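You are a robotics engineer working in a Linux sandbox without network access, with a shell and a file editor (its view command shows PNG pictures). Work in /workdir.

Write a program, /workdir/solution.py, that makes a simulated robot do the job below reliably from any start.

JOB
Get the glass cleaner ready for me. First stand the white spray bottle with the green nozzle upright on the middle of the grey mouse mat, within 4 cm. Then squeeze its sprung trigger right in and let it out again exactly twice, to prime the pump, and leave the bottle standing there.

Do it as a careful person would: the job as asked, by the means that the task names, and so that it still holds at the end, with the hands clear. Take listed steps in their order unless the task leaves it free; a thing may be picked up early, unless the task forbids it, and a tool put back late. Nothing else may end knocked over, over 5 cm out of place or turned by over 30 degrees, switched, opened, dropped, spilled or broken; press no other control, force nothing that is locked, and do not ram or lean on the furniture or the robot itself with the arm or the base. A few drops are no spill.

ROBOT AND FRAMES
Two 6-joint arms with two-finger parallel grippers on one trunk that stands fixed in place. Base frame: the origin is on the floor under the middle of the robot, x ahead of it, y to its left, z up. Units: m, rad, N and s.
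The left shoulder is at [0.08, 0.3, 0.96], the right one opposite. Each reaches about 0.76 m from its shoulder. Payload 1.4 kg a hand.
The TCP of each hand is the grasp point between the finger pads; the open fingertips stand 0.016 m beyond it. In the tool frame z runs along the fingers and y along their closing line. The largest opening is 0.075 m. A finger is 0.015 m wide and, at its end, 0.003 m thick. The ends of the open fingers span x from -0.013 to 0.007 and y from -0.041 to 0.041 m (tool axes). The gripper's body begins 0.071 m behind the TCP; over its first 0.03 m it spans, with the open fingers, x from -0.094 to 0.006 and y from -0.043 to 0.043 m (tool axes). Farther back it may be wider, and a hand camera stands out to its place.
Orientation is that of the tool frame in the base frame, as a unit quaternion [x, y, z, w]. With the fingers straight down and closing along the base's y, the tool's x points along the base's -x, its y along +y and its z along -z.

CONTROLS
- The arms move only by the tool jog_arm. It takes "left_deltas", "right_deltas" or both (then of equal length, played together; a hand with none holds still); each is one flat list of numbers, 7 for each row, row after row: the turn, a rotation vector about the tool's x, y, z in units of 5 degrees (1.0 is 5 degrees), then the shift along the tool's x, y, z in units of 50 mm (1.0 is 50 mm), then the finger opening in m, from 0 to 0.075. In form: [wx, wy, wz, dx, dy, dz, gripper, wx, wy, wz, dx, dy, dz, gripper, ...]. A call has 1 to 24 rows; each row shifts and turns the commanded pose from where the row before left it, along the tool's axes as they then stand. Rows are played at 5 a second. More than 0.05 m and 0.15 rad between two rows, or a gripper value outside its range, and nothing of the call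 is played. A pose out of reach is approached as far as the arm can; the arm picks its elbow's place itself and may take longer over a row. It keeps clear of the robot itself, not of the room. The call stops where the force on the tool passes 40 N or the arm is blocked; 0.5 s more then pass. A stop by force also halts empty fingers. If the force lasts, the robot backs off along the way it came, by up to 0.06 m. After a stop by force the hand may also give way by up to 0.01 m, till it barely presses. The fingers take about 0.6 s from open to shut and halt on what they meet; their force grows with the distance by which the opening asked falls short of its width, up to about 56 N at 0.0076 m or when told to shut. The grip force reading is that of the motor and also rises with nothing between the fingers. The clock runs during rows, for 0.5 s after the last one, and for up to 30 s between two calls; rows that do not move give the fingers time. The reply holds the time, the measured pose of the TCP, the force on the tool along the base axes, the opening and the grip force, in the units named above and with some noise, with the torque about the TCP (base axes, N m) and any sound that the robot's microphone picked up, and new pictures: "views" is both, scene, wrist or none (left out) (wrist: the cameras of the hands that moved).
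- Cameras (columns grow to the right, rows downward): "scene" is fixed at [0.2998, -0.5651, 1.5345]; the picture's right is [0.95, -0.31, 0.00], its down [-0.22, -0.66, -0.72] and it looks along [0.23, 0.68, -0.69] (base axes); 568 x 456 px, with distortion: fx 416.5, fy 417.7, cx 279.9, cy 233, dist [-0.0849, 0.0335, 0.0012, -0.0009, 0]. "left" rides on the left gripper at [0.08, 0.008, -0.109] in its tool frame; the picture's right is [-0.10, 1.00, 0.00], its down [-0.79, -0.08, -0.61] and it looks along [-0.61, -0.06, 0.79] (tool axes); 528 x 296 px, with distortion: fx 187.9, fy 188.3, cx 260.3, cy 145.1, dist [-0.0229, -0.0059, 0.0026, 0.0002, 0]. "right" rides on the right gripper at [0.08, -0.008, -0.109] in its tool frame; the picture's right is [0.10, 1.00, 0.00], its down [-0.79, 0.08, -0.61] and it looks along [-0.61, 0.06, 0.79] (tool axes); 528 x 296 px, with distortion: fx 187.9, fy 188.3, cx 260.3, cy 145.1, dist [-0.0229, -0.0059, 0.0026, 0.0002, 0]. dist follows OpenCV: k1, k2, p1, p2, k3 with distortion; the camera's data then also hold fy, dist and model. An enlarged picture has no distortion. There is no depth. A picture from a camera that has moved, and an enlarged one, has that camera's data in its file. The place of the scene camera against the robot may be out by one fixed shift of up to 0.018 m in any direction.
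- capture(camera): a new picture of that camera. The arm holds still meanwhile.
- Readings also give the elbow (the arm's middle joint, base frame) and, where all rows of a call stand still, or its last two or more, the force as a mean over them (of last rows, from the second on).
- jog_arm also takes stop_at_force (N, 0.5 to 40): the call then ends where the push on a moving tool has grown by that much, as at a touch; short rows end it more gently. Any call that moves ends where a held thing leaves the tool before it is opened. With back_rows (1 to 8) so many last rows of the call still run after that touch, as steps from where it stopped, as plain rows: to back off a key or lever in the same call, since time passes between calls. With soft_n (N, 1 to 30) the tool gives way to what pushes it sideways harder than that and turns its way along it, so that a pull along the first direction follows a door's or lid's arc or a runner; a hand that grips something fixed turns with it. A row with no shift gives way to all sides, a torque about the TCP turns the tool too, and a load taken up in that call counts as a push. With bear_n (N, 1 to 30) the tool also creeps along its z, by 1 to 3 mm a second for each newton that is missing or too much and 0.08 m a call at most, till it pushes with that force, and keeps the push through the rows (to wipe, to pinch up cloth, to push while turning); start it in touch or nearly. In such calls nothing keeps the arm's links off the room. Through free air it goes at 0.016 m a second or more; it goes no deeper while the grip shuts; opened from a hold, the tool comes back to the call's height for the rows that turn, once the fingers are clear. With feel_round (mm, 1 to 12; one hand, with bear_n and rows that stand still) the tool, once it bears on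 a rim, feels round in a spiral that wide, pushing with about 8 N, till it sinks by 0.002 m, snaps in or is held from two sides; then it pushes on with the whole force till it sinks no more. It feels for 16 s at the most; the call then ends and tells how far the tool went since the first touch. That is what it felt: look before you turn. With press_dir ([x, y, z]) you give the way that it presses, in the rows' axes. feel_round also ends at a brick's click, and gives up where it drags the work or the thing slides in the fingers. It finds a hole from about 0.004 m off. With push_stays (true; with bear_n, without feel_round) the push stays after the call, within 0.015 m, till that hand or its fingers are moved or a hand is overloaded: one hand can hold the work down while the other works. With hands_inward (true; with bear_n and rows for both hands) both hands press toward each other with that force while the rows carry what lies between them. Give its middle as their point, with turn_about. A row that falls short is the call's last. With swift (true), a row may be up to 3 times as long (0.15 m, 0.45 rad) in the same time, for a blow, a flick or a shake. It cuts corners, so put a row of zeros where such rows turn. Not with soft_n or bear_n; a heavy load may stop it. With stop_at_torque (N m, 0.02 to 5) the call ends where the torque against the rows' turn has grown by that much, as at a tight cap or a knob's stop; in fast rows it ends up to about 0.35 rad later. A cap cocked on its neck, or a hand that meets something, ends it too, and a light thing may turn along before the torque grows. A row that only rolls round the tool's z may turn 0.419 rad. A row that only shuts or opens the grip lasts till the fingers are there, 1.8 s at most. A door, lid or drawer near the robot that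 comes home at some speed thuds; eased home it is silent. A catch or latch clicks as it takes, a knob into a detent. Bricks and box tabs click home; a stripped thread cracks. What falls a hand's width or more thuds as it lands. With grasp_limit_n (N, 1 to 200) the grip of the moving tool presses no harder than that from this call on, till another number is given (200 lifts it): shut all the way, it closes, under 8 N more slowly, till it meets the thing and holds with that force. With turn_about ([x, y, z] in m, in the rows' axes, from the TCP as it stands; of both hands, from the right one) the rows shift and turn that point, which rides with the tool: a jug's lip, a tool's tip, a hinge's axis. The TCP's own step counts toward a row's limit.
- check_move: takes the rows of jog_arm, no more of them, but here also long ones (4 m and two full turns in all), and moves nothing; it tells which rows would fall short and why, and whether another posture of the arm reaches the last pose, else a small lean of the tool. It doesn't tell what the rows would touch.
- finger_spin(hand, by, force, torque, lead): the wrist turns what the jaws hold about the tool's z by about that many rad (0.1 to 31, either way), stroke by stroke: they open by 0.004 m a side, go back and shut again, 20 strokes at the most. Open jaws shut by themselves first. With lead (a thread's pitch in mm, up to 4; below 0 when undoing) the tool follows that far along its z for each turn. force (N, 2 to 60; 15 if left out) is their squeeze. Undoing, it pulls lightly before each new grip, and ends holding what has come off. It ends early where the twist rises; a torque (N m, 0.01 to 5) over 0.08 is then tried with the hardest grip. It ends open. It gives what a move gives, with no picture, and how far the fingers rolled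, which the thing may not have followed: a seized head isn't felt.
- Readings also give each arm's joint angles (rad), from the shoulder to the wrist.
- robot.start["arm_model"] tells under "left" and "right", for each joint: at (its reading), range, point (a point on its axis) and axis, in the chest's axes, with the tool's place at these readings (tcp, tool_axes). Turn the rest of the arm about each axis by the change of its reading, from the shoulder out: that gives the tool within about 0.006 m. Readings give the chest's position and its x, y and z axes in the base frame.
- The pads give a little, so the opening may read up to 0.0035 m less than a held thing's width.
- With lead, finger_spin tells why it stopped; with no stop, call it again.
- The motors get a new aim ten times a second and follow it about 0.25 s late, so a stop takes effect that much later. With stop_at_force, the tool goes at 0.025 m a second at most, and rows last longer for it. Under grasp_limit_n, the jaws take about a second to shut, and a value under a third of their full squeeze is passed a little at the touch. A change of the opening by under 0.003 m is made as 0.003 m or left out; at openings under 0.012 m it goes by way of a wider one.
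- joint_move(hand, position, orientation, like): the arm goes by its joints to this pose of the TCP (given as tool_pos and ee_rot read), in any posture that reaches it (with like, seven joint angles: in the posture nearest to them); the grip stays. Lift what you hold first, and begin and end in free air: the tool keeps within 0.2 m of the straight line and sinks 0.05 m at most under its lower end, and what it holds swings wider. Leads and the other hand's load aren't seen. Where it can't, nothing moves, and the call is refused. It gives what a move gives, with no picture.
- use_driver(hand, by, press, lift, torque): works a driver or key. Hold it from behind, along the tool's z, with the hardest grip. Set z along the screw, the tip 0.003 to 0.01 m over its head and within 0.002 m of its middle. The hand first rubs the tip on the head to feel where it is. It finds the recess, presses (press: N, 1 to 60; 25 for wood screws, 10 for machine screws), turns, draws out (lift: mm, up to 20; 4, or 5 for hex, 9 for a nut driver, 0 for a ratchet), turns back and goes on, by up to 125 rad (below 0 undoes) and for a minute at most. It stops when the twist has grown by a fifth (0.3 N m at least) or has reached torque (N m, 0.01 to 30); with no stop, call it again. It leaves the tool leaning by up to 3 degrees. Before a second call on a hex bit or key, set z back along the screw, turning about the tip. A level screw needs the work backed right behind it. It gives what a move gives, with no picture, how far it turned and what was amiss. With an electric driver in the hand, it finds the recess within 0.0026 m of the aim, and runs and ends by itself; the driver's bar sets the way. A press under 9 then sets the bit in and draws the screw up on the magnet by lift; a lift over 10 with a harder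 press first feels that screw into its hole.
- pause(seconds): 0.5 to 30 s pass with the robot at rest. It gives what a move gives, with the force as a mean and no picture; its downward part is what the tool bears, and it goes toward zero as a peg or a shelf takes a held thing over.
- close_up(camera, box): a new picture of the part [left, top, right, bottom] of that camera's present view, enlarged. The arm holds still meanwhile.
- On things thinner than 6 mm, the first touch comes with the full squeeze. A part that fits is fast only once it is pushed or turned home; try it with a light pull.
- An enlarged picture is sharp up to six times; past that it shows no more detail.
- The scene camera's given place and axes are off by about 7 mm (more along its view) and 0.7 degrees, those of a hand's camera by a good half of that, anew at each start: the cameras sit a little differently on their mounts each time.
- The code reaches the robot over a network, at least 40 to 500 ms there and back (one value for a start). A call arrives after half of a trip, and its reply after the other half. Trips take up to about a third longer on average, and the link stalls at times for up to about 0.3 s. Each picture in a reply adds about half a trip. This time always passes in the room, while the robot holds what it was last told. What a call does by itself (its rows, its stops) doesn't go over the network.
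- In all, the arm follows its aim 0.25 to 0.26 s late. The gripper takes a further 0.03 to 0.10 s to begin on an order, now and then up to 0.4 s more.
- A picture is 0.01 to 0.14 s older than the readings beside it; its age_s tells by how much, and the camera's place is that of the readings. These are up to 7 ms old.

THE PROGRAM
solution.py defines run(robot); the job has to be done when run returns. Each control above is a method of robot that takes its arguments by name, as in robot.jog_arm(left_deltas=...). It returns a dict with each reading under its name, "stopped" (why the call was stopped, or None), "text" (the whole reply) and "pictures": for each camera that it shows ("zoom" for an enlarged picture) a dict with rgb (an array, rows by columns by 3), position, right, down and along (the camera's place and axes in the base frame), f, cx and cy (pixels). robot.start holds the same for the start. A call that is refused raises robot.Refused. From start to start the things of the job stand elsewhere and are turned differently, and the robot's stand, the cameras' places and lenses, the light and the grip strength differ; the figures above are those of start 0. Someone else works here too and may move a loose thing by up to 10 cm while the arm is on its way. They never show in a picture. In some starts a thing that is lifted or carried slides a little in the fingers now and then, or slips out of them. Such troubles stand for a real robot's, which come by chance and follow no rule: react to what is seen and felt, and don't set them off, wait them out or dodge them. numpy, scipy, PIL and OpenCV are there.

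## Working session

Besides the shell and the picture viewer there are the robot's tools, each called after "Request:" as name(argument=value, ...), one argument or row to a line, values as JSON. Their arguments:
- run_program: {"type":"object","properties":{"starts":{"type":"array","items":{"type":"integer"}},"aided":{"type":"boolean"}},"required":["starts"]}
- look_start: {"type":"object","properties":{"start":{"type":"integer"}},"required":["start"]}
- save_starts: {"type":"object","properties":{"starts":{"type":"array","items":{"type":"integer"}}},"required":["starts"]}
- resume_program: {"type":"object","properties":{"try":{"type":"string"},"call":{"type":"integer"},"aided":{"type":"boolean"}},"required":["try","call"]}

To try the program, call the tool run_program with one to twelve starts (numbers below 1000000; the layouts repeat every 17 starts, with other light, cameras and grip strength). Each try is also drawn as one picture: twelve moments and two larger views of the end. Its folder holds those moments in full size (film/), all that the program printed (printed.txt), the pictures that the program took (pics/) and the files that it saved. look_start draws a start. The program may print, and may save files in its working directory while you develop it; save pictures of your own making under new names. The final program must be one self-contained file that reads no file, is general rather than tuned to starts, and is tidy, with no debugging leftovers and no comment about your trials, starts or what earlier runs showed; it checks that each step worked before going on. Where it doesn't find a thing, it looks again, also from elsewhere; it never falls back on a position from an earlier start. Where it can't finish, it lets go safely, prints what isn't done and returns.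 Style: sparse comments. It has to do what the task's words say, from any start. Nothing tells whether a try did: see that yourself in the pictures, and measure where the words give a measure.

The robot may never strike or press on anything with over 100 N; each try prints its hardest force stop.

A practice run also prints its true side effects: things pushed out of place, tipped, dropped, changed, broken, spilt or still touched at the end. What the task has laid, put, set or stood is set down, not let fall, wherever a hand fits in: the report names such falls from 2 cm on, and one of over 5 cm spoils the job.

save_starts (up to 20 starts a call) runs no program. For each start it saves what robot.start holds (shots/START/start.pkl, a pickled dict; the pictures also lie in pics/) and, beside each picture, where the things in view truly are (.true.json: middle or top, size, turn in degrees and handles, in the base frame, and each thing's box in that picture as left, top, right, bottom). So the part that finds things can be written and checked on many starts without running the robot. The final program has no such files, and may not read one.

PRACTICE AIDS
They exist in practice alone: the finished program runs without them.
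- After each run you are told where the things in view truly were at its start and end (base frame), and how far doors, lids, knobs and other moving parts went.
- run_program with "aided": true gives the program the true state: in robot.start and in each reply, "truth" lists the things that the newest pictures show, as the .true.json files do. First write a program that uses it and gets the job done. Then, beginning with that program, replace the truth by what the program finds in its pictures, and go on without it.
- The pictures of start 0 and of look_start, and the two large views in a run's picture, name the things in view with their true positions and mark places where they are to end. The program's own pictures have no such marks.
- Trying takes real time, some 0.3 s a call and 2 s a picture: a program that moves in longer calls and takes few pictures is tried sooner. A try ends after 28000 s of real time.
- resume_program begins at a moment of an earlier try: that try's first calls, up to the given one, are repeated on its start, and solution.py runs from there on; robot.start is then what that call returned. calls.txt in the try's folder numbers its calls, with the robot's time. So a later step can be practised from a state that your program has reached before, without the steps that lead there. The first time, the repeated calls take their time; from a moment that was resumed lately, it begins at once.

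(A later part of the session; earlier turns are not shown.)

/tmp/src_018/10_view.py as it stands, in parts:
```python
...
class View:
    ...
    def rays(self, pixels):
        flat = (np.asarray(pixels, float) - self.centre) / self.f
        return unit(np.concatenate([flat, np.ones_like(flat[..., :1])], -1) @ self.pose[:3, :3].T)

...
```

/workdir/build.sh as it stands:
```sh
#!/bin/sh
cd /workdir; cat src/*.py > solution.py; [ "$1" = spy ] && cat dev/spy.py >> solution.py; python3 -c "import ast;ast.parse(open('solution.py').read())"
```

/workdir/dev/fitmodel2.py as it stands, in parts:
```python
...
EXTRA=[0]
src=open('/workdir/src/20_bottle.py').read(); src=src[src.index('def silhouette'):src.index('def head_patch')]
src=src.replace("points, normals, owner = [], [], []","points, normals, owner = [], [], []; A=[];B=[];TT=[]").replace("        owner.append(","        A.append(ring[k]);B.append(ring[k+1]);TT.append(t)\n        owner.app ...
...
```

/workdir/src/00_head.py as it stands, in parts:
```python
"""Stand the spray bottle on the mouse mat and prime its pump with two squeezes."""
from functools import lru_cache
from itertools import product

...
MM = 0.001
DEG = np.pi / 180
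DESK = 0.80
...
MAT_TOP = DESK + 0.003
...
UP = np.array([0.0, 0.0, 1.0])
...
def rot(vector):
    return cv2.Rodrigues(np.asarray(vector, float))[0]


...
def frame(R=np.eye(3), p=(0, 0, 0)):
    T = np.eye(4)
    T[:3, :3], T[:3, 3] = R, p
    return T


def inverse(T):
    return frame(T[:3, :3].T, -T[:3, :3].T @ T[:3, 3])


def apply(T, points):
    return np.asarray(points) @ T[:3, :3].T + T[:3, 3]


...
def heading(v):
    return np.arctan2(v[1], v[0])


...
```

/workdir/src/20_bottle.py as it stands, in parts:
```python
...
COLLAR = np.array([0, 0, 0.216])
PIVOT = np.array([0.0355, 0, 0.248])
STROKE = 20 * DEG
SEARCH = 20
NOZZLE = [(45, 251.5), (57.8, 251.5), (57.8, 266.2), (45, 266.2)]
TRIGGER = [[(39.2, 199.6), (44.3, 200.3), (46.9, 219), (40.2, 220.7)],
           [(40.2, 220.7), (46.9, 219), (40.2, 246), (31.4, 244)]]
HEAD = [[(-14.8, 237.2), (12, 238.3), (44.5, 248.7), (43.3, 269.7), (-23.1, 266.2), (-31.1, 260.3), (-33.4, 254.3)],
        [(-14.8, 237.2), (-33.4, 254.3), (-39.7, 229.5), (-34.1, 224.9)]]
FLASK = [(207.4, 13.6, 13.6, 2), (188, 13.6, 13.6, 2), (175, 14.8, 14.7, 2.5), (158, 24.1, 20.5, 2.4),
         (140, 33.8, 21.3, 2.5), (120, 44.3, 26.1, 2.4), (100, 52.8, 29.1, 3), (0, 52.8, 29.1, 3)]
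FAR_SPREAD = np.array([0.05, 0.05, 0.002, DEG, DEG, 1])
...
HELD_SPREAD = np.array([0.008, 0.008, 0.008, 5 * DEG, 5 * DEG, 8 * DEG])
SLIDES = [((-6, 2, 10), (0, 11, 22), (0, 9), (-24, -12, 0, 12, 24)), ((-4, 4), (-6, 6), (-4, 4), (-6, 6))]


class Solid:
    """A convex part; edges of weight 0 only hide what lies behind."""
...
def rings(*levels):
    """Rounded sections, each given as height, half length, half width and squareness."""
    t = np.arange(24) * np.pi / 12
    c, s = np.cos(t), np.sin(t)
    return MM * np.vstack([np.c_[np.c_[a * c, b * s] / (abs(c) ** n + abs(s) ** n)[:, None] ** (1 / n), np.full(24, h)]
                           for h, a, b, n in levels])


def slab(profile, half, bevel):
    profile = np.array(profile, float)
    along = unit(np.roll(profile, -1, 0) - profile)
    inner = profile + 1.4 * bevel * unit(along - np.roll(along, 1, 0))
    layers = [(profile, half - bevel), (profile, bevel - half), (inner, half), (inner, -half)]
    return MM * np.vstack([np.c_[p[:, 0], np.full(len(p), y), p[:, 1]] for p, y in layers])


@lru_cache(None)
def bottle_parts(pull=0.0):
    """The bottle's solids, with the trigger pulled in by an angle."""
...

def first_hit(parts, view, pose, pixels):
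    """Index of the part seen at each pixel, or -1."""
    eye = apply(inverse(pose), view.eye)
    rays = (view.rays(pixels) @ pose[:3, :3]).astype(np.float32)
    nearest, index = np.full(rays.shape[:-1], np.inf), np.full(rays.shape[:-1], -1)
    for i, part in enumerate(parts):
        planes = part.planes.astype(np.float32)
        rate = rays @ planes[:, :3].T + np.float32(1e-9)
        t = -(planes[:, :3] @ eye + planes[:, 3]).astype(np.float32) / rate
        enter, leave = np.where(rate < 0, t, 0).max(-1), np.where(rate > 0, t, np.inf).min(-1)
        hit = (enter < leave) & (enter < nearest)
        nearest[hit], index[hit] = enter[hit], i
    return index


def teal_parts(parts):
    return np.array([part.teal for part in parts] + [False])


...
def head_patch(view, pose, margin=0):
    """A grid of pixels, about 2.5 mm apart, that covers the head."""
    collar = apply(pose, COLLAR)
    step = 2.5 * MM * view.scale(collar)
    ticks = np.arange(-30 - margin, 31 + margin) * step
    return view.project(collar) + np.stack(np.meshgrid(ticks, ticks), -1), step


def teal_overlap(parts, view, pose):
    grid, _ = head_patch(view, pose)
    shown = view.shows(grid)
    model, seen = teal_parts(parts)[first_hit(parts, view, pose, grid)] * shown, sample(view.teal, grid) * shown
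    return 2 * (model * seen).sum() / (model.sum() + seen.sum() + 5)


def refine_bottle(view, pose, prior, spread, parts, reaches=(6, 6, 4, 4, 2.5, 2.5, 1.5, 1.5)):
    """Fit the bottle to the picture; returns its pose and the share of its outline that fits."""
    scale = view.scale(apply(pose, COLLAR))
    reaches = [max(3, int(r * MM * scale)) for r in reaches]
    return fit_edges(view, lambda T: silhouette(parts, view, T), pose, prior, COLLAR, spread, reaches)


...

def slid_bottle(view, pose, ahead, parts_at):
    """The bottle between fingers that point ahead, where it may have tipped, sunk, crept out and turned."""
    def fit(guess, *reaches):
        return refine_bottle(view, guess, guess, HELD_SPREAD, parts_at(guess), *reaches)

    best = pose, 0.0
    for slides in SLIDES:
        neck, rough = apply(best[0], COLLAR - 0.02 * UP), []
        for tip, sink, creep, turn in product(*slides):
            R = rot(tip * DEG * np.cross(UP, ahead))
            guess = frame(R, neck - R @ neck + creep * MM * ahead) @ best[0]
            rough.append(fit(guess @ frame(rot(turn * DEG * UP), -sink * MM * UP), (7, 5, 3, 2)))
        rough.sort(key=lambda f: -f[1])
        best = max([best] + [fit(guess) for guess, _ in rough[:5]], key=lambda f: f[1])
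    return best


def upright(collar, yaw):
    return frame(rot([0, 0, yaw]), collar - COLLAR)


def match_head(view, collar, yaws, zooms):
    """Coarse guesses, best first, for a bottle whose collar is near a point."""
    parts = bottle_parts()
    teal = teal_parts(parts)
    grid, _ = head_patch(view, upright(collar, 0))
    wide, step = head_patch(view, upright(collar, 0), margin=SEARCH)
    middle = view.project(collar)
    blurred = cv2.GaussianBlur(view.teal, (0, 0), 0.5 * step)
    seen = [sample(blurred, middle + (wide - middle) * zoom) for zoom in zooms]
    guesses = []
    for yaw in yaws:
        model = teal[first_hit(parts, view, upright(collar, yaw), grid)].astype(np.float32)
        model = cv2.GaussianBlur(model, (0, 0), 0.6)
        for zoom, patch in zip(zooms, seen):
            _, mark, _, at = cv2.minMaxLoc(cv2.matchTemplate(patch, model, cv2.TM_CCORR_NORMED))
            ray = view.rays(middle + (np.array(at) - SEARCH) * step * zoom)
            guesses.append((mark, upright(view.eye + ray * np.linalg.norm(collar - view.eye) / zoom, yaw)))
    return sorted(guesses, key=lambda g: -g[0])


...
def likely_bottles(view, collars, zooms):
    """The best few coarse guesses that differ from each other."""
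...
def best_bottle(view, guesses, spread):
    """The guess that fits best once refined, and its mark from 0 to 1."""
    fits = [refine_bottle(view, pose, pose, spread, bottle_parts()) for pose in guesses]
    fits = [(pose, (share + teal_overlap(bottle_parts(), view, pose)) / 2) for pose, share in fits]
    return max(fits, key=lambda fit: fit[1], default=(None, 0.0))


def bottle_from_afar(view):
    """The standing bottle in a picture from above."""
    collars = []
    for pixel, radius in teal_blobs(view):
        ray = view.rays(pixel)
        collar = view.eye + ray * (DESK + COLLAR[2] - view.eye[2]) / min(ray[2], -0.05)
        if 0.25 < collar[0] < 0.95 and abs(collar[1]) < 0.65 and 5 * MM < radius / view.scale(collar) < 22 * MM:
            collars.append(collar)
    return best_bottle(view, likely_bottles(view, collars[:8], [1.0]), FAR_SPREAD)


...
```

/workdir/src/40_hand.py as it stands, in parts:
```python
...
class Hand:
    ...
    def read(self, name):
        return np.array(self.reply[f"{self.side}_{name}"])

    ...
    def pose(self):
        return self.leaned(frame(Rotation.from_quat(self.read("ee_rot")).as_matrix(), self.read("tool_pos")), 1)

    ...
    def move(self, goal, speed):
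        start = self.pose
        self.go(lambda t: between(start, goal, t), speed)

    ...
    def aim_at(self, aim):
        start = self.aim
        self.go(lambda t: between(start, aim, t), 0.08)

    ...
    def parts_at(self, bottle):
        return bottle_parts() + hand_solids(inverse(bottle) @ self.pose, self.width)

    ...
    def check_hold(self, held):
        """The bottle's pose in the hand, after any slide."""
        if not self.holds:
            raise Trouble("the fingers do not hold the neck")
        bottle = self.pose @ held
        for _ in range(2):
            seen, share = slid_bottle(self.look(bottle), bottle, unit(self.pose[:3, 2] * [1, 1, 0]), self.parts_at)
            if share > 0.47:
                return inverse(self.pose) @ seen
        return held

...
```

```bash
cd /workdir; cat src/50_job.py; cat dev/spy.py; cat dev/brief.py
```

```text
# ---------------------------------------------------------------- the job

NECK_HEIGHT = 0.186
NECK_OPENING = 0.056
PARKING = np.array([55, 35, 70]) * DEG
AWKWARD = 3.5


def neck_grip(angle):
    """The hand's pose on the neck, in the bottle's frame; from behind it stays lower, under the head's tail."""
    return drawn_back(frame(level(angle, -4 * DEG), [0, 0, NECK_HEIGHT - 0.004 * abs(np.cos(angle))]), 0.005)


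def neck_cost(angle):
    """Grips from the side are best: there the head comes to rest on the fingers if the bottle slides."""
    return np.interp(abs(angle) / DEG, [20, 30, 45, 75, 90, 100], [2.5, 1.2, 0.6, 0.05, 0, 0.3])


def trigger_grip(side):
    """The hand's pose with one finger behind the collar and one before the trigger."""
    return drawn_back(frame(level(side * np.pi / 2, -5 * DEG), [0.015, 0, 0.196]), 0.002)


def standing(place, yaw):
    return frame(rot(yaw * UP), place[:3, 3])


class Job:
    """Places on the desk are compared within one camera's view; self.bottle is the pose that the hands go by."""

    def __init__(self, robot):
        self.robot = robot
        self.hands = [Hand(robot, side) for side in ("left", "right")]
        self.bottle = self.seen = self.mat = None
        self.busy = self.held = None
        self.opening = OPEN
        self.lifted = self.placed = False
        self.squeezes = 0

    def scene(self):
        return View(self.robot.capture(camera="scene")["pictures"]["scene"])

    def viewpoints(self):
        for yaw in PARKING:
            for hand in self.hands:
                hand.park(self.bottle, yaw)
            yield self.scene()
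        for hand in self.hands:
            view = hand.look_round(self.bottle)
            hand.park(self.bottle, PARKING[0])
            yield view

    def survey(self):
        """Find the bottle and the mat, with the arms out of the way."""
        for view in self.viewpoints():
            bottle, mark = bottle_from_afar(view)
            if mark > 0.65:
                self.bottle = bottle
                mat, mark = mat_in(view, bottle, self.mat)
                if mark > 0.68:
                    self.seen, self.mat = bottle, mat
                    return
        raise Trouble("the standing bottle or the mat is not to be seen")

    def way_left(self):
        """The shift from the bottle to the mat's middle, seen anew as far as the arm does not hide them."""
        view = self.scene()
        bottle, mark = bottle_from_afar(view)
        if mark > 0.68 and gap(bottle, self.bottle) < 0.06:
            self.seen = bottle
        elif gap(self.seen, self.bottle) > 0.045:
            self.seen = self.bottle
        mat, mark = mat_in(view, self.seen, self.mat)
        if mark > 0.78:
            self.mat = mat
        return (self.mat - self.seen)[:3, 3] * [1, 1, 0]

    def squeeze_plan(self, bottle):
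        plans = [(hand.effort(bottle @ trigger_grip(side)), hand, side) for hand in self.hands for side in (1, -1)]
        return min(plans, key=lambda plan: plan[0])

    def carry_plan(self, hands, angles):
        """The hand, its grip's angle and the bottle's turn that suit the lifting and the squeezing best."""
        yaw, turns = heading(self.bottle[:, 0]), np.arange(-80, 81, 10) * DEG
        later = [min(max(self.squeeze_plan(standing(self.mat, yaw + turn + slip))[0] for slip in (-0.15, 0.15)), 10)
                 for turn in turns]
        plans = []
        for hand, angle in product(hands, angles):
            grip = neck_grip(angle)
            cost = neck_cost(angle) + (hand.effort(self.bottle @ grip) if hand is not self.busy else 0)
            if cost < np.inf:
                plans += [(cost + hand.effort(standing(self.mat, yaw + turn) @ grip) + rest + 0.2 * turn ** 2,
                           hand, angle, turn) for turn, rest in zip(turns, later)]
        cost, *plan = min(plans, key=lambda plan: plan[0], default=(np.inf,))
        if cost == np.inf:
            raise Trouble("the bottle or the mat is out of reach")
        return plan

    def in_place(self, hand, grip, tolerance):
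        miss = inverse(self.bottle @ grip) @ hand.pose
        return np.abs(miss[:3, 3] * [0.75, 1, 0.75]).max() < tolerance and np.linalg.norm(rotvec(miss[:3, :3])) < 6 * DEG

    def settle(self, hand, grip, tolerance, speed=0.06):
        """Advance by sight till the hand has this pose against the bottle."""
        for slack in (1, 1, 1.5, 2):
            hand.advance(self.bottle @ grip, speed)
            before, self.bottle = self.bottle, hand.locate(self.bottle)
            if gap(before, self.bottle) > 0.025:
                raise Trouble("the bottle has moved")
            if self.in_place(hand, grip, slack * tolerance):
                return
        raise Trouble("the hand does not get into place")

    def reach(self, hand, grip, opening):
        """Bring the fingers round the bottle in stages."""
        hand.calibrate()
        hand.opening = self.opening = opening
        goal = self.bottle @ grip
        hand.misses.append(heading(goal[:, 2]))
        standoff = min(STANDOFFS, key=lambda d: max(hand.strain(drawn_back(goal, d)), 0.9))
        hand.travel(drawn_back(goal, standoff), self.bottle)
        hand.calibrate()
        self.bottle = hand.locate(self.bottle, 0.13)
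        if max(hand.strain(drawn_back(self.bottle @ grip, d)) for d in (0, 0.1)) > 1.08:
            raise Trouble("the bottle is out of this hand's reach")
        self.busy = hand
        self.settle(hand, drawn_back(grip, 0.1), 0.012, 0.1)
        self.settle(hand, drawn_back(grip, 0.045), 0.004)
        self.settle(hand, grip, 0.0035)
        hand.misses.pop()

    def stand_up(self, hand):
        """Take the weight off the arm, with the bottle upright over its base."""
        self.lifted = False
        for relieved in (False, True, True, True, True):
            self.held = hand.check_hold(self.held)
            bottle = hand.pose @ self.held
            self.bottle = standing(bottle, heading(bottle[:, 0]))
            if relieved and bottle[2, 2] > np.cos(3 * DEG):
                return
            hand.aim_at(self.bottle @ inverse(self.held))

    def let_go(self):
        """Open slowly, so that the bottle settles on its base, come out from under its head and draw back."""
        hand = self.busy
        if hand is None:
            return
        if self.lifted and hand.holds:
            self.stand_up(hand)
        start, held, self.held, self.lifted = hand.pose, self.held, None, False
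        if hand.opening < self.opening:
            slide = 0.0 if held is None else np.clip(inverse(held)[2, 3] - NECK_HEIGHT, 0, 0.025)
            path = [shifted(drawn_back(start, 0.01 * t), -slide * t * UP) for t in np.linspace(0, 1, 8)]
            hand.play([start] * 3 + path, np.linspace(hand.width, self.opening, 8).tolist() + [self.opening] * 2)
        self.busy = None
        hand.move(shifted(drawn_back(hand.pose, 0.1), 0.004 * UP), 0.1)

    def carry(self):
        hand, angle, _ = self.carry_plan(self.hands, np.arange(-100, 101, 5) * DEG)
        self.reach(hand, neck_grip(angle), NECK_OPENING)
        way = self.way_left()
        _, _, turn = self.carry_plan([hand], [angle])
        self.held = inverse(hand.pose) @ self.bottle
        hand.grip(0.0, 0.0)
        hand.aim = hand.pose
        self.held = hand.check_hold(self.held)
        for lift in (0.045, 0.025, 0.025):
            start = hand.pose @ self.held
            end = standing(shifted(start, way), heading(start[:, 0]) + turn)
            self.lifted = True
            hand.hop(end @ inverse(self.held), lift)
            self.stand_up(hand)
            self.seen = shifted(self.bottle, (self.seen - start)[:3, 3])
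            way, turn = self.way_left(), 0.0
            if np.linalg.norm(way) < 0.016:
                break
        self.let_go()

    def squeeze(self, hand):
        """Press the trigger to its stop and let it out. The hand follows, so that the rear finger stays by the collar."""
        start, inward = hand.pose, -self.bottle[:3, 0]
        path = [shifted(start, d * inward) for d in (0, 0.002, 0.004) + (0.0055,) * 6]
        hand.grip(0.071, 0.067, 0.064)
        hand.play(path, [0.06, 0.056, 0.052, 0.048, 0.044, 0.04, 0.04, 0.04])
        pressed = 0.043 < hand.width < 0.055
        self.squeezes += pressed
        hand.play(path[::-1], [0.044, 0.048, 0.052, 0.056, 0.06, 0.066, OPEN, OPEN])
        if not pressed:
            raise Trouble("the trigger did not go right in")

    def prime(self):
        _, hand, side = self.squeeze_plan(self.bottle)
        grip = trigger_grip(side)
        self.reach(hand, grip, OPEN)
        if np.linalg.norm(self.way_left()) > 0.036:
            raise Trouble("the bottle is no longer on the mat's middle")
        while self.squeezes < 2:
            if not self.in_place(hand, grip, 0.005):
                self.settle(hand, grip, 0.0035)
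            self.squeeze(hand)
            self.bottle = hand.locate(self.bottle)
        self.let_go()

    def step(self):
        """Look, and do what is next; True once all is done."""
        self.let_go()
        self.placed = False
        self.survey()
        self.placed = gap(self.seen, self.mat) < (0.03 if self.squeezes else 0.024)
        if self.placed and self.squeezes == 2:
            return True
        if self.placed and self.squeeze_plan(self.bottle)[0] < AWKWARD:
            self.prime()
        else:
            self.carry()
        return False

    def give_up(self):
        try:
            self.let_go()
        except (Trouble, self.robot.Refused) as trouble:
            print(f"The hand could not draw back: {trouble}")
        if not self.placed:
            print("Not done: the bottle was not seen standing on the middle of the mat.")
        if self.squeezes < 2:
            print(f"Not done: the trigger was squeezed {self.squeezes} of 2 times.")


def run(robot):
    job = Job(robot)
    for _ in range(14):
        try:
            if job.step():
                print("Done: the bottle stands on the middle of the mat and its pump is primed.")
                return
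        except (Trouble, robot.Refused) as trouble:
            print(f"Starting again: {trouble}")
    job.give_up()


# ======== development only
import pickle, traceback
np.set_printoptions(precision=1, suppress=True, linewidth=200)
LOG = []; TRUTH = {}; _F = []
def say(*a):
    _F.append(' '.join(str(x) for x in a))
class Spy:
    def __init__(s, robot): s.r = robot; s.start = robot.start; s.Refused = robot.Refused; s.n = 0; s.note(robot.start)
    def note(s, r):
        for t in r.get('truth') or []: TRUTH[t['name']] = t
    def __getattr__(s, name):
        def call(**kw):
            r = getattr(s.r, name)(**kw); s.note(r); s.n += 1
            if name == 'jog_arm':
                h = 'left' if 'left_deltas' in kw else 'right'; d = np.reshape(kw[h + '_deltas'], (-1, 7))
                say(f"#{s.n} t{r['clock']:.0f} {h[0]} n{len(d)}", 'p', np.array(r[h + '_tool_pos']) * 1000, 'F', np.array(r[h + '_wrist_force']),
                    f"w{1000 * r[h + '_grip_width']:.1f}/{1000 * d[-1, 6]:.0f} f{r[h + '_finger_force']:.0f}", {k: v for k, v in kw.items() if 'deltas' not in k and k != 'press_dir'} or '', r['stopped'] or '',
                    r['text'][r['text'].lower().find('sound'):][:60] if 'sound' in r['text'].lower() else '')
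            elif r.get('pictures'):
                m = [t for k, t in TRUTH.items() if 'mat' in k]; b = TRUTH.get('spray bottle'); g = TRUTH.get('spray bottle trigger')
                if b and r.get('truth'): say(f'#{s.n}   true', np.array(b['centre']) * 1000, 'yaw', (b['yaw'] + 360) % 360 - 180, 'tilt', b.get('tilt'), 'trig', g and g.get('now'), 'mat', m and np.array(m[0].get('centre', m[0].get('top')))[:2] * 1000)
            LOG.append(dict(n=s.n, name=name, kw=kw, r=r))
            return r
        return call
def _wrap(owner, name, show):
    f = owner[name] if isinstance(owner, dict) else getattr(owner, name)
    def g(*a, **k):
        r = f(*a, **k); show(r, *a, **k); return r
    owner.__setitem__(name, g) if isinstance(owner, dict) else setattr(owner, name, g)
def _pose(T): return 'None' if T is None else f'{T[:3, 3] * 1000} {np.degrees(heading(T[:, 0])):.0f}'
def _rel(h, B):
    D = inverse(B) @ h.pose; z = unit(D[:3, 2] * [1, 1, 0]); return f'hand {np.array([-D[:3, 3] @ z, np.cross(z, D[:3, 3])[2], D[2, 3]]) * 1000} yaw {np.degrees(heading(D[:, 2])):.1f} pitch {-np.degrees(D[2, 2]):.1f} roll {np.degrees(D[2, 1]):.1f}'
_H = [None]
_wrap(Hand, 'locate', lambda r, h, *a, **k: say('  locate', _pose(r), _rel(h, r), 'lean', np.degrees(h.lean)))
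_wrap(Hand, 'look', lambda v, h, *a, **k: (LOG[-1].update(pose=v.pose, hand=h.pose, w=h.width, bottle=a[0]), _H.__setitem__(0, h)))
_wrap(globals(), 'track_bottle', lambda r, v, b, p: (say(f'  track {r[1]:.2f}', _rel(_H[0], r[0])), LOG.append(dict(name='track', prior=b, fit=r, a=()))))
_wrap(globals(), 'fingers_in', lambda r, *a: say(f'  fingers {r[1]:.2f}', r[0][:3, 3] * 1000))
_wrap(globals(), 'bottle_from_near', lambda r, v, e: say(f'  near {r[1]:.2f}'))
_wrap(globals(), 'bottle_from_afar', lambda r, v: say(f'  afar {r[1]:.2f}', _pose(r[0])))
_wrap(globals(), 'mat_in', lambda r, v, *a: say(f'  mat {r[1]:.2f}', _pose(r[0])))
_wrap(Job, 'carry_plan', lambda r, j, *a: say('plan', r[0].side, 'grip %.0f turn %.0f' % (np.degrees(r[1]), np.degrees(r[2])), 'from', _pose(j.bottle)))
_wrap(Job, 'way_left', lambda r, j: say('  way', r * 1000))
_wrap(globals(), 'slid_bottle', lambda r, v, b, *a: (say(f'  slid {r[1]:.2f}', _rel(_H[0], r[0])), LOG.append(dict(name='track', prior=b, fit=r, a=()))))
_wrap(Hand, 'check_hold', lambda r, h, b: say('  held foot', (h.pose @ r)[:3, 3] * 1000, 'tilt', np.degrees((h.pose @ r)[:2, 2]), 'off', (h.aim - h.pose)[:3, 3] * 1000))
_print = print
def print(*a): say('PRINT', *a); _print(*a)
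_run = run
def run(robot):
    try: _run(Spy(robot))
    except Exception: say(traceback.format_exc()); print(traceback.format_exc()[-120:])
    open('spy.txt', 'w').write('\n'.join(_F) + '\n')
    pickle.dump(LOG, open('log.pkl', 'wb'))
import sys,re,glob
for pat in sys.argv[1:]:
  for f in sorted(glob.glob(f'/workdir/runs/{pat}/spy.txt')):
    L=open(f).read().split('\n'); print('==',f.split('/')[3]); last=''
    for i,l in enumerate(L):
        if 'true' in l: last=re.sub(r'\s+',' ',l[l.index('true'):l.index('trig')])
        elif l.startswith('plan') or l.startswith('PRINT') or 'Error' in l: print(l[:120])
        elif re.search(r'/0 f',l) : print(re.sub(r'\s+',' ',l)[:150])
        elif l.startswith('  slid'): print('   ',re.sub(r'\s+',' ',l),'|',re.sub(r'\s+',' ',L[i+1].split('off')[0][7:]),'|',last)
        elif l.startswith('  afar'): print('   ',re.sub(r'\s+',' ',l),re.sub(r'\s+',' ',L[i+1]),re.sub(r'\s+',' ',L[i+2]) if 'way' in L[i+2] else '','|',last)
```

```bash
cd /workdir; python3 - <<'EOF'
import re
p='src/20_bottle.py'; s=open(p).read()
s=s.replace('''PIVOT = np.array([0.0355, 0, 0.248])
STROKE = 20 * DEG
''','')
s=s.replace('''SLIDES = [((-6, 2, 10), (0, 11, 22), (0, 9), (-24, -12, 0, 12, 24)), ((-4, 4), (-6, 6), (-4, 4), (-6, 6))]
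''','''SMALL_SLIDES = ((-4, 4), (-6, 6), (-4, 4), (-6, 6))
LARGE_SLIDES = ((-6, 2, 10), (0, 11, 22), (0, 9), (-24, -12, 0, 12, 24))
''')
a=s.index('@lru_cache(None)'); b=s.index('def first_hit')
s=s[:a]+'''BOTTLE = [
    Solid(rings((207.4, 16.5, 16.5, 2), (225.7, 16.5, 16.5, 2)), teal=True),
    Solid(rings((225.7, 10.5, 10.5, 2), (241, 10.5, 10.5, 2)), teal=True, weight=0.5),
    Solid(slab(NOZZLE, 7.9, 0.6), teal=True),
    *(Solid(slab(profile, 6.8, 0.6), teal=True) for profile in TRIGGER),
    *(Solid(slab(profile, 11.6, 1), weight=0.6) for profile in HEAD),
    *(Solid(rings(*pair), weight=0.5) for pair in zip(FLASK[:-2], FLASK[1:])),
    Solid(rings(*FLASK[-2:]), weight=0),
]


'''+s[b:]
a=s.index('def slid_bottle'); b=s.index('def upright')
s=s[:a]+'''def slid_bottle(view, pose, ahead, parts_at):
    """The bottle between fingers that point ahead, where it may have tipped, sunk, crept out and turned."""
    def fit(guess, *reaches):
        return refine_bottle(view, guess, guess, HELD_SPREAD, parts_at(guess), *reaches)

    def search(start, slides):
        neck, rough = apply(start, COLLAR - 0.02 * UP), []
        for tip, sink, creep, turn in product(*slides):
            R = rot(tip * DEG * np.cross(UP, ahead))
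            guess = frame(R, neck - R @ neck + creep * MM * ahead) @ start
            rough.append(fit(guess @ frame(rot(turn * DEG * UP), -sink * MM * UP), (7, 5, 3, 2)))
        rough.sort(key=lambda f: -f[1])
        return max((fit(guess) for guess, _ in rough[:5]), key=lambda f: f[1])

    fits = [fit(pose), search(pose, SMALL_SLIDES)]
    if max(share for _, share in fits) < 0.65:
        fits.append(search(pose, LARGE_SLIDES))
        fits.append(search(fits[-1][0], SMALL_SLIDES))
    return max(fits, key=lambda f: f[1])


'''+s[b:]
s=s.replace('''    parts = bottle_parts()
    teal = teal_parts(parts)
    grid, _ = head_patch(view, upright(collar, 0))''','''    teal = teal_parts(BOTTLE)
    grid, _ = head_patch(view, upright(collar, 0))''')
s=s.replace("teal[first_hit(parts, view, upright(collar, yaw), grid)]","teal[first_hit(BOTTLE, view, upright(collar, yaw), grid)]")
s=s.replace('''def teal_overlap(parts, view, pose):''','''def teal_overlap(view, pose):''')
s=s.replace("model, seen = teal_parts(parts)[first_hit(parts, view, pose, grid)] * shown","model, seen = teal_parts(BOTTLE)[first_hit(BOTTLE, view, pose, grid)] * shown")
s=s.replace("teal_overlap(bottle_parts(), view, pose)","teal_overlap(view, pose)")
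s=s.replace("bottle_parts()","BOTTLE")
s=s.replace('''    return best_bottle(view, likely_bottles(view, collars[:8], [1.0]), FAR_SPREAD)
''','''    pose, mark = best_bottle(view, likely_bottles(view, collars[:8], [1.0]), FAR_SPREAD)
    if pose is None:
        return None, 0.0
    return upright(at_collar_height(view, apply(pose, COLLAR) - view.eye), heading(pose[:, 0])), mark
''')
s=s.replace('''def bottle_from_afar(view):''','''def at_collar_height(view, ray):
    return view.eye + ray * (MAT_TOP + COLLAR[2] - view.eye[2]) / min(ray[2], -0.02)


def bottle_from_afar(view):''')
s=s.replace('''        ray = view.rays(pixel)
        collar = view.eye + ray * (DESK + COLLAR[2] - view.eye[2]) / min(ray[2], -0.05)
''','''        collar = at_collar_height(view, view.rays(pixel))
''')
open(p,'w').write(s)
for p in ['src/25_mat.py','src/40_hand.py']:
    s=open(p).read(); s=s.replace("bottle_parts()","BOTTLE"); open(p,'w').write(s)
p='src/00_head.py'; s=open(p).read(); s=s.replace("from functools import lru_cache\n",""); open(p,'w').write(s)
EOF
grep -n "bottle_parts" -r src dev | head -20; cat dev/t_held.py; cat dev/t_rel.py; cat dev/lib.py | head -60
```

```text
dev/t_false.py:6:    T,sh=track_bottle(v,B,bottle_parts()+hand_solids(inverse(B)@e['hand'],e['w']))
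dev/t_false.py:9:        U,s2=track_bottle(v,P,bottle_parts()+hand_solids(inverse(P)@e['hand'],e['w']))
dev/t1.py:9:        for p in v.project(apply(pose,silhouette(bottle_parts(),v,pose)[0])): cv2.circle(im,(int(p[0]),int(p[1])),1,(0,0,255),-1)
dev/t_false2.py:14:        rng=np.random.default_rng(i); T,sh=tb(v,B,bottle_parts()+hand_solids(inverse(B)@e['hand'],e['w'])); o=[]
dev/t_false2.py:17:            U,s2=tb(v,P,bottle_parts()+hand_solids(inverse(P)@e['hand'],e['w'])); o+=[np.linalg.norm(perr(U,T)[:3]),np.linalg.norm(perr(U,T)[3:5])]
dev/tracks.py:13:        if t: im=draw(v,t['fit'][0],bottle_parts(*t['a'][:1])+hand_solids(inverse(t['fit'][0])@e['hand'],e['w']),flip=True)
dev/t_track.py:13:        B=t['prior']; parts=bottle_parts()+hand_solids(inverse(B)@e['hand'],e['w'])
dev/lib.py:13:    P,N,S,W=silhouette(parts or bottle_parts(),view,pose)
dev/fitmodel2.py:23:    B=t['prior']; parts=bottle_parts()+hand_solids(inverse(B)@e['hand'],e['w']); T,m=refine_bottle(v,B,B,NEAR_SPREAD,parts)
dev/t_held.py:8:    T, sh = slid_bottle(v, H @ held, unit(H[:3, 2] * [1, 1, 0]), lambda B: bottle_parts() + hand_solids(inverse(B) @ H, e['w'])); tr = truth_of(e)
dev/t_held.py:9:    im = draw(v, T, bottle_parts() + hand_solids(inverse(T) @ H, e['w']), flip=True, out=280); cv2.putText(im,'%s %d %.2f'%(run[9:],e['n'],sh),(4,20),0,.6,(0,255,255),2)
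from t_track import *
from multiprocessing import Pool
cv2.setNumThreads(1)
def truth_of(e):
    return [t for t in e['r']['truth'] if t['name'] == 'spray bottle'][0]
def one(c):
    run, e, v, held = c; t0 = time.time(); H = e['hand']
    T, sh = slid_bottle(v, H @ held, unit(H[:3, 2] * [1, 1, 0]), lambda B: bottle_parts() + hand_solids(inverse(B) @ H, e['w'])); tr = truth_of(e)
    im = draw(v, T, bottle_parts() + hand_solids(inverse(T) @ H, e['w']), flip=True, out=280); cv2.putText(im,'%s %d %.2f'%(run[9:],e['n'],sh),(4,20),0,.6,(0,255,255),2)
    return ' '.join(map(str, (run[:3] + run[9:].rjust(3), '%3d' % e['n'], '%.2f' % sh, rel(H, T), 'tilt %4.1f true %2d' % (np.degrees(np.arccos(T[2, 2])), tr['tilt']), 'dyaw %.0f' % np.degrees(wrap(heading(T[:, 0]) - np.radians(tr['yaw'] + 180))), 't %.0f' % (time.time() - t0)))), im
if __name__ == '__main__':
    np.set_printoptions(formatter={'float':lambda x:'%6.1f'%x}); C = []
    for pat in sys.argv[1:]:
        held = None; k = 0
        for run, e, v, t in cases(pat):
            if e['w'] > .037: held = None; k = 0; continue
            if held is None: held = inverse(e['hand']) @ t['fit'][0]; continue
            k += 1
            if k in (1, 3, 6): C.append((run, e, v, held))
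    with Pool(2) as p: R = p.map(one, C)
    print('\n'.join(r[0] for r in R)); sheet([r[1] for r in R][:28], 7, '/workdir/pics/a.png')
from t_scene import *
from multiprocessing import Pool
cv2.setNumThreads(1)
def one(c):
    run,e,v=c; TT={t['name']:t for t in e['r']['truth']}; t=TT.get('spray bottle'); m=TT.get('mouse mat')
    if t is None or m is None or t['tilt']>0: return
    B=truth_pose(t); mc=np.array(m['centre'])
    if np.linalg.norm((B[:3,3]-mc)[:2])>.05: return
    T,mk=bottle_from_afar(v)
    if mk<.68: return
    M,mm=mat_in(v,T)
    if mm<.78: return
    c=apply(T,COLLAR); c2=v.eye+(c-v.eye)*(MAT_TOP+COLLAR[2]-v.eye[2])/(c-v.eye)[2]; true=(B[:3,3]-mc)[:2]
    return run,e['n'],mk,T[2,3],((T-M)[:2,3]-true)*1000,((c2-M[:3,3])[:2]-true)*1000,((c-M[:3,3])[:2]-true)*1000
with Pool(2) as p: R=[r for r in p.map(one,[c for pat in ('018_start*','019_start*','023_start*') for c in scenes(pat) if c[1]['n']>20]) if r]
np.set_printoptions(formatter={'float':lambda x:'%5.0f'%x})
for r in R[::2]: print(r[0],r[1],'%.2f %.3f'%r[2:4],*r[4:])
for k in (4,5,6): print(np.percentile([np.linalg.norm(r[k]) for r in R],[50,90,100]))
import glob,pickle,json,time,sys
exec(''.join(open(f).read() for f in sorted(glob.glob('/workdir/src/*.py'))))
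from sheet import sheet
np.set_printoptions(precision=3,suppress=True,linewidth=170)
def truth_pose(b):
    nz=np.radians(b['yaw']+180); n=np.array([np.cos(nz),np.sin(nz),0]); p=np.array(b['centre'])-0.003*n; p[2]-=.135
    return frame(rot([0,0,nz]),p)
def draw(view,pose,parts=None,half=None,out=340,flip=False):
    im=np.clip(255*(view.rgb/255)**.8,0,255).astype('u1')[...,::-1].copy()
    if pose is None: return cv2.resize(im,(out,out))
    c=apply(pose,COLLAR); half=half or 0.075*view.scale(c); m=view.project(c); k=out/(2*half)
    A=np.array([[k,0,out/2-k*m[0]],[0,k,out/2-k*m[1]]]); im=cv2.warpAffine(im,A,(out,out),flags=cv2.INTER_CUBIC)
    P,N,S,W=silhouette(parts or bottle_parts(),view,pose)
    for p,s in zip(view.project(apply(pose,P)),S):
        q=(p-m)*k+out/2; cv2.circle(im,(int(q[0]*16),int(q[1]*16)),12,(0,0,255) if s else (255,0,255),-1,cv2.LINE_AA,4)
    return im[::-1,::-1].copy() if flip else im
def logs(tag):
    for f in sorted(glob.glob('/workdir/runs/005_*/log.pkl')):
        d=pickle.load(open(f,'rb'))
        for e in d['log']:
            if e['tag']==tag: yield f.split('/')[3][9:],e,d
def shots():
    for i in sorted(int(p.split('/')[-1]) for p in glob.glob('/workdir/shots/*')):
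        s=pickle.load(open(f'/workdir/shots/{i}/start.pkl','rb')); T={}
        for c in ['scene','left','right']:
            for t in json.load(open(f'/workdir/shots/{i}/pics/000_{c}.true.json'))['things']: T.setdefault(t['name'],t)
        yield i,s,T
def perr(pose,true):
    return np.r_[(apply(pose,COLLAR)-apply(true,COLLAR))*1000,np.degrees(rotvec(pose[:3,:3]@true[:3,:3].T))]
```

```bash
cd /workdir; sed -i 's/bottle_parts(\*t\[.a.\]\[:1\])/BOTTLE/; s/bottle_parts()/BOTTLE/g' dev/*.py; python3 - <<'EOF'
p='src/50_job.py'; s=open(p).read()
s=s.replace('''            if relieved and bottle[2, 2] > np.cos(3 * DEG):
                return
            hand.aim_at(self.bottle @ inverse(self.held))
''','''            if not relieved:
                hand.aim_at(self.bottle @ inverse(self.held))
            elif bottle[2, 2] < np.cos(2 * DEG):
                hand.move(self.bottle @ inverse(self.held), 0.08)
            else:
                return
''')
s=s.replace("np.linalg.norm(way) < 0.016","np.linalg.norm(way) < 0.013")
s=s.replace("(0.03 if self.squeezes else 0.024)","(0.03 if self.squeezes else 0.022)")
s=s.replace("[20, 30, 45, 75, 90, 100], [2.5, 1.2, 0.6, 0.05, 0, 0.3]","[20, 30, 45, 70, 85, 90, 100], [2.5, 1.2, 0.6, 0.35, 0.03, 0, 0.2]")
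open(p,'w').write(s)
p='src/40_hand.py'; s=open(p).read()
s=s.replace("            if share > 0.47:\n","            if share > needed:\n").replace('''        for _ in range(2):
            seen, share = slid_bottle''','''        for needed in (0.56, 0.53, 0.5):
            seen, share = slid_bottle''')
open(p,'w').write(s)
EOF
./build.sh spy; cd dev; timeout 550 python3 t_held.py '023_start*' 2>&1 | tail -30
```

```text
023  0  19 0.63 [   9.3   -0.7  209.5   97.7  -13.5  -10.9] tilt  9.1 true  9 dyaw 0 t 13
023  0  22 0.68 [   9.4   -0.7  209.6   97.6  -13.3  -10.7] tilt 13.4 true 13 dyaw 0 t 11
023  0  28 0.67 [  10.1   -0.3  209.9   96.8  -11.8   -8.0] tilt 11.2 true 11 dyaw 1 t 13
023  0  52 0.76 [   7.2   -0.6  185.6   89.9   -7.6   -0.5] tilt  5.3 true  7 dyaw -2 t 3
023 13  18 0.76 [   7.4   -0.0  182.0   38.7   -5.5   -1.8] tilt  2.3 true  4 dyaw 2 t 2
023 13  24 0.75 [   7.6   -0.0  181.7   38.7   -5.7   -1.8] tilt  2.1 true  4 dyaw 1 t 3
023 14  19 0.66 [   5.2   -0.3  183.6  -28.6   -7.7    0.3] tilt  3.6 true  4 dyaw 1 t 2
023  2  18 0.69 [   3.8   -0.1  180.2   43.9   -8.1   -0.1] tilt  1.8 true  1 dyaw 1 t 2
023 34  19 0.70 [  11.4   -0.2  205.6   84.6  -14.5   -4.0] tilt  8.1 true  8 dyaw 0 t 14
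023 34  22 0.72 [  11.1   -0.3  205.3   84.8  -15.2   -4.1] tilt 11.9 true 11 dyaw 0 t 13
023 34  29 0.69 [  11.4    0.2  205.9   83.1  -13.8   -1.2] tilt  4.5 true  4 dyaw 0 t 12
023 48  19 0.71 [   7.9   -0.5  186.4  -38.4  -11.3    0.4] tilt  5.7 true  6 dyaw 1 t 2
023 48  25 0.65 [   6.2   -0.2  188.1  -35.4  -13.1    0.5] tilt  1.2 true  1 dyaw -3 t 2
```

Request:
run_program(
  starts=[69,71,72,73,74,75],
  aided=true,
)

```text
start 69: the program ran to its end; ended at 119 s after 49 calls; force stops 0; side effects: none; picture: runs/024_start69/film.png
truly, at the start (base frame, m): spray bottle middle [0.654, -0.092, 0.935], turned 174.0 degrees; mouse mat middle [0.502, 0.199, 0.802], turned 88.0 degrees; spray bottle trigger middle [0.691, -0.096, 1.025], turned to -0.0 degrees (shut 0.0, open 20.0); dial middle [0.78, 0.34, 0.848], turned to 0.0 degrees (shut 0.0, open 355.0); timer middle [0.78, 0.34, 0.817], turned -100.0 degrees; mobile phone middle [0.75, 0.108, 0.805], turned -115.0 degrees; yellow order book cover middle [0.651, 0.101, 0.63], turned to -0.0 degrees (shut 0.0, open 185.0); yellow order book middle [0.647, 0.1, 0.625], turned -6.0 degrees
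truly, at the end (base frame, m): spray bottle middle [0.495, 0.184, 0.938], turned 149.0 degrees; mouse mat middle [0.502, 0.199, 0.802], turned 88.0 degrees; spray bottle trigger middle [0.526, 0.165, 1.029], turned to -0.0 degrees (shut 0.0, open 20.0)
truly, parts that move: spray bottle trigger turns from 0 (shut) to 20 (open) degrees: -0 at the start, -0 to 20 on the way, -0 at the end; dial turns from 0 (shut) to 355 (open) degrees: 0 at the start, 0 to 0 on the way, 0 at the end; yellow order book cover turns from 0 (shut) to 185 (open) degrees: -0 at the start, -0 to -0 on the way, -0 at the end; red hardback notebook cover turns from 0 (shut) to 185 (open) degrees: -0 at the start, -0 to -0 on the way, -0 at the end; lilac notebook cover turns from 0 (shut) to 180 (open) degrees: 0 at the start, 0 to 0 on the way, 0 at the end; maroon notebook cover turns from 0 (shut) to 180 (open) degrees: 0 at the start, 0 to 0 on the way, 0 at the end; white notebook cover turns from 0 (shut) to 180 (open) degrees: 0 at the start, 0 to 0 on the way, 0 at the end; tablet cover turns from 0 (shut) to 180 (open) degrees: -0 at the start, -0 to -0 on the way, -0 at the end
Done: the bottle stands on the middle of the mat and its pump is primed.

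start 71: the program ran to its end; ended at 144 s after 55 calls; force stops 0; side effects: none; picture: runs/024_start71/film.png
truly, at the start (base frame, m): spray bottle middle [0.692, -0.116, 0.935], turned -150.0 degrees; mouse mat middle [0.498, 0.096, 0.802], turned 105.0 degrees; spray bottle trigger middle [0.724, -0.097, 1.025], turned to -0.0 degrees (shut 0.0, open 20.0); dial middle [0.78, 0.34, 0.848], turned to 0.0 degrees (shut 0.0, open 355.0); timer middle [0.78, 0.34, 0.817], turned -100.0 degrees; mobile phone middle [0.75, 0.108, 0.805], turned -115.0 degrees; yellow order book cover middle [0.651, 0.101, 0.63], turned to -0.0 degrees (shut 0.0, open 185.0); yellow order book middle [0.647, 0.1, 0.625], turned -6.0 degrees
truly, at the end (base frame, m): spray bottle middle [0.488, 0.093, 0.938], turned -79.0 degrees; mouse mat middle [0.498, 0.096, 0.802], turned 105.0 degrees; spray bottle trigger middle [0.481, 0.129, 1.029], turned to -0.0 degrees (shut 0.0, open 20.0)
truly, parts that move: spray bottle trigger turns from 0 (shut) to 20 (open) degrees: -0 at the start, -0 to 20 on the way, -0 at the end; dial turns from 0 (shut) to 355 (open) degrees: 0 at the start, 0 to 0 on the way, 0 at the end; yellow order book cover turns from 0 (shut) to 185 (open) degrees: -0 at the start, -0 to -0 on the way, -0 at the end; red hardback notebook cover turns from 0 (shut) to 185 (open) degrees: -0 at the start, -0 to -0 on the way, -0 at the end; white notebook cover turns from 0 (shut) to 180 (open) degrees: 0 at the start, 0 to 0 on the way, 0 at the end; maroon notebook cover turns from 0 (shut) to 180 (open) degrees: 0 at the start, 0 to 0 on the way, 0 at the end; red diary cover turns from 0 (shut) to 185 (open) degrees: -0 at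 the start, -0 to -0 on the way, -0 at the end; small brown notebook cover turns from 0 (shut) to 180 (open) degrees: -0 at the start, -0 to -0 on the way, -0 at the end
Done: the bottle stands on the middle of the mat and its pump is primed.

start 72: the program ran to its end; ended at 145 s after 56 calls; force stops 0; side effects: none; picture: runs/024_start72/film.png
truly, at the start (base frame, m): spray bottle middle [0.627, -0.145, 0.935], turned 104.0 degrees; mouse mat middle [0.541, 0.181, 0.802], turned 24.0 degrees; spray bottle trigger middle [0.635, -0.181, 1.025], turned to -0.0 degrees (shut 0.0, open 20.0); dial middle [0.83, 0.29, 0.848], turned to 0.0 degrees (shut 0.0, open 355.0); timer middle [0.83, 0.29, 0.817], turned -100.0 degrees; keyboard middle [0.7, 0.615, 0.813], turned -88.0 degrees
truly, at the end (base frame, m): spray bottle middle [0.541, 0.182, 0.938], turned 119.0 degrees; mouse mat middle [0.541, 0.181, 0.802], turned 24.0 degrees; spray bottle trigger middle [0.559, 0.15, 1.029], turned to -0.0 degrees (shut 0.0, open 20.0); computer mouse middle [0.48, 0.95, 0.819], turned -90.0 degrees
truly, parts that move: spray bottle trigger turns from 0 (shut) to 20 (open) degrees: -0 at the start, -0 to 20 on the way, -0 at the end; dial turns from 0 (shut) to 355 (open) degrees: 0 at the start, 0 to 0 on the way, 0 at the end; maroon notebook cover turns from 0 (shut) to 180 (open) degrees: 0 at the start, 0 to 0 on the way, 0 at the end; lilac notebook cover turns from 0 (shut) to 180 (open) degrees: 0 at the start, 0 to 0 on the way, 0 at the end; yellow order book cover turns from 0 (shut) to 185 (open) degrees: -0 at the start, -0 to -0 on the way, -0 at the end; white notebook cover turns from 0 (shut) to 180 (open) degrees: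 0 at the start, 0 to 0 on the way, 0 at the end; tablet cover turns from 0 (shut) to 180 (open) degrees: -0 at the start, -0 to -0 on the way, -0 at the end; computer power button slides from 0 (shut) to 2 (open) mm: -0 at the start, -0 to -0 on the way, -0 at the end
Done: the bottle stands on the middle of the mat and its pump is primed.

start 73: the program ran to its end; ended at 140 s after 48 calls; force stops 0; side effects: none; picture: runs/024_start73/film.png
truly, at the start (base frame, m): spray bottle middle [0.692, -0.049, 0.935], turned 144.0 degrees; mouse mat middle [0.491, 0.174, 0.802], turned -107.0 degrees; spray bottle trigger middle [0.722, -0.071, 1.025], turned to -0.0 degrees (shut 0.0, open 20.0); mobile phone middle [0.75, 0.158, 0.805], turned -115.0 degrees; yellow order book cover middle [0.651, 0.151, 0.63], turned to -0.0 degrees (shut 0.0, open 185.0); yellow order book middle [0.647, 0.15, 0.625], turned -6.0 degrees; dial middle [0.78, 0.39, 0.848], turned to 0.0 degrees (shut 0.0, open 355.0); timer middle [0.78, 0.39, 0.817], turned -100.0 degrees
truly, at the end (base frame, m): spray bottle middle [0.494, 0.171, 0.938], turned 126.0 degrees; mouse mat middle [0.491, 0.174, 0.802], turned -107.0 degrees; spray bottle trigger middle [0.515, 0.141, 1.029], turned to -0.0 degrees (shut 0.0, open 20.0); keyboard middle [0.65, 0.715, 0.813], turned -88.0 degrees
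truly, parts that move: spray bottle trigger turns from 0 (shut) to 20 (open) degrees: -0 at the start, -0 to 20 on the way, -0 at the end; yellow order book cover turns from 0 (shut) to 185 (open) degrees: -0 at the start, -0 to -0 on the way, -0 at the end; dial turns from 0 (shut) to 355 (open) degrees: 0 at the start, 0 to 0 on the way, 0 at the end; red hardback notebook cover turns from 0 (shut) to 185 (open) degrees: -0 at the start, -0 to -0 on the way, -0 at the end; lilac notebook cover turns from 0 (shut) to 180 (open) degrees: 0 at the start, 0 to 0 on the way, 0 at the end; white notebook cover turns from 0 (shut) to 180 (open) degrees: 0 at the start, 0 to 0 on the way, 0 at the end; tablet cover turns from 0 (shut) to 180 (open) degrees: -0 at the start, -0 to -0 on the way, -0 at the end; computer power button slides from 0 (shut) to 2 (open) mm: -0 at the start, -0 to -0 on the way, -0 at the end
Done: the bottle stands on the middle of the mat and its pump is primed.

start 74: the program ran to its end; ended at 117 s after 50 calls; force stops 0; side effects: none; picture: runs/024_start74/film.png
truly, at the start (base frame, m): spray bottle middle [0.752, -0.185, 0.935], turned -86.0 degrees; mouse mat middle [0.444, -0.043, 0.802], turned 92.0 degrees; spray bottle trigger middle [0.75, -0.148, 1.025], turned to -0.0 degrees (shut 0.0, open 20.0); dial middle [0.73, 0.24, 0.848], turned to 0.0 degrees (shut 0.0, open 355.0); timer middle [0.73, 0.24, 0.817], turned -100.0 degrees; keyboard middle [0.6, 0.565, 0.813], turned -88.0 degrees; mobile phone middle [0.7, 0.008, 0.805], turned -115.0 degrees; top drawer middle [0.701, -0.406, 0.595], slid to 0.0 (shut 0.0, open 0.3); yellow order book cover middle [0.601, 0.001, 0.63], turned to -0.0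 degrees (shut 0.0, open 185.0); yellow order book middle [0.597, 0.0, 0.625], turned -6.0 degrees; red hardback notebook middle [0.84, -0.328, 0.864], turned 0.0 degrees; lilac notebook middle [0.841, -0.349, 0.85], turned -1.0 degrees; plastic folder middle [0.842, -0.303, 0.851], turned 0.0 degrees; maroon notebook middle [0.844, -0.311, 0.849], turned 0.0 degrees; red hardback notebook cover middle [0.843, -0.334, 0.865], turned to -0.0 degrees (shut 0.0, open 185.0)
truly, at the end (base frame, m): spray bottle middle [0.44, -0.049, 0.938], turned -86.0 degrees; mouse mat middle [0.444, -0.043, 0.802], turned 92.0 degrees; spray bottle trigger middle [0.437, -0.012, 1.029], turned to -0.0 degrees (shut 0.0, open 20.0); keyboard middle [0.6, 0.565, 0.813], turned -88.0 degrees
truly, parts that move: spray bottle trigger turns from 0 (shut) to 20 (open) degrees: -0 at the start, -0 to 20 on the way, -0 at the end; dial turns from 0 (shut) to 355 (open) degrees: 0 at the start, 0 to 0 on the way, 0 at the end; top drawer slides from 0 (shut) to 300 (open) mm: 0 at the start, 0 to 0 on the way, 0 at the end; yellow order book cover turns from 0 (shut) to 185 (open) degrees: -0 at the start, -0 to -0 on the way, -0 at the end; red hardback notebook cover turns from 0 (shut) to 185 (open) degrees: -0 at the start, -0 to -0 on the way, -0 at the end; maroon notebook cover turns from 0 (shut) to 180 (open) degrees: 0 at the start, 0 to 0 on the way, 0 at the end; lilac notebook cover turns from 0 (shut) to 180 (open) degrees: 0 at the start, 0 to 0 on the way, 0 at the end; white notebook cover turns from 0 (shut) to 180 (open) degrees: 0 at the start, 0 to 0 on the way, 0 at the end
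Done: the bottle stands on the middle of the mat and its pump is primed.

start 75: the program ran to its end; ended at 588 s after 208 calls; force stops 0; side effects: glass spray tipped; picture: runs/024_start75/film.png
truly, at the start (base frame, m): spray bottle middle [0.711, -0.118, 0.935], turned 155.0 degrees; mouse mat middle [0.496, 0.113, 0.802], turned 144.0 degrees; spray bottle trigger middle [0.745, -0.133, 1.025], turned to -0.0 degrees (shut 0.0, open 20.0); dial middle [0.78, 0.34, 0.848], turned to 0.0 degrees (shut 0.0, open 355.0); timer middle [0.78, 0.34, 0.817], turned -100.0 degrees; mobile phone middle [0.75, 0.108, 0.805], turned -115.0 degrees; yellow order book cover middle [0.651, 0.101, 0.63], turned to -0.0 degrees (shut 0.0, open 185.0); yellow order book middle [0.647, 0.1, 0.625], turned -6.0 degrees
truly, at the end (base frame, m): spray bottle middle [0.615, 0.01, 0.827], turned 67.0 degrees; mouse mat middle [0.496, 0.112, 0.802], turned 144.0 degrees; spray bottle trigger middle [0.683, -0.058, 0.816], turned to -0.0 degrees (shut 0.0, open 20.0); keyboard middle [0.65, 0.665, 0.813], turned -88.0 degrees
truly, parts that move: spray bottle trigger turns from 0 (shut) to 20 (open) degrees: -0 at the start, -0 to -0 on the way, -0 at the end; dial turns from 0 (shut) to 355 (open) degrees: 0 at the start, 0 to 0 on the way, 0 at the end; yellow order book cover turns from 0 (shut) to 185 (open) degrees: -0 at the start, -0 to -0 on the way, -0 at the end; red hardback notebook cover turns from 0 (shut) to 185 (open) degrees: -0 at the start, -0 to -0 on the way, -0 at the end; maroon notebook cover turns from 0 (shut) to 180 (open) degrees: 0 at the start, 0 to 0 on the way, 0 at the end; lilac notebook cover turns from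 0 (shut) to 180 (open) degrees: 0 at the start, 0 to 0 on the way, 0 at the end; white notebook cover turns from 0 (shut) to 180 (open) degrees: 0 at the start, 0 to 0 on the way, 0 at the end; tablet cover turns from 0 (shut) to 180 (open) degrees: -0 at the start, -0 to -0 on the way, -0 at the end
Starting again: the standing bottle or the mat is not to be seen
Starting again: the standing bottle or the mat is not to be seen
Starting again: the standing bottle or the mat is not to be seen
Starting again: the standing bottle or the mat is not to be seen
Starting again: the standing bottle or the mat is not to be seen
Starting again: the standing bottle or the mat is not to be seen
Starting again: the standing bottle or the mat is not to be seen
Starting again: the standing bottle or the mat is not to be seen
Starting again: the standing bottle or the mat is not to be seen
Starting again: the standing bottle or the mat is not to be seen
Starting again: the standing bottle or the mat is not to be seen
Starting again: the standing bottle or the mat is not to be seen
Starting again: the standing bottle or the mat is not to be seen
Not done: the bottle was not seen standing on the middle of the mat.
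Not done: the trigger was squeezed 0 of 2 times.
```

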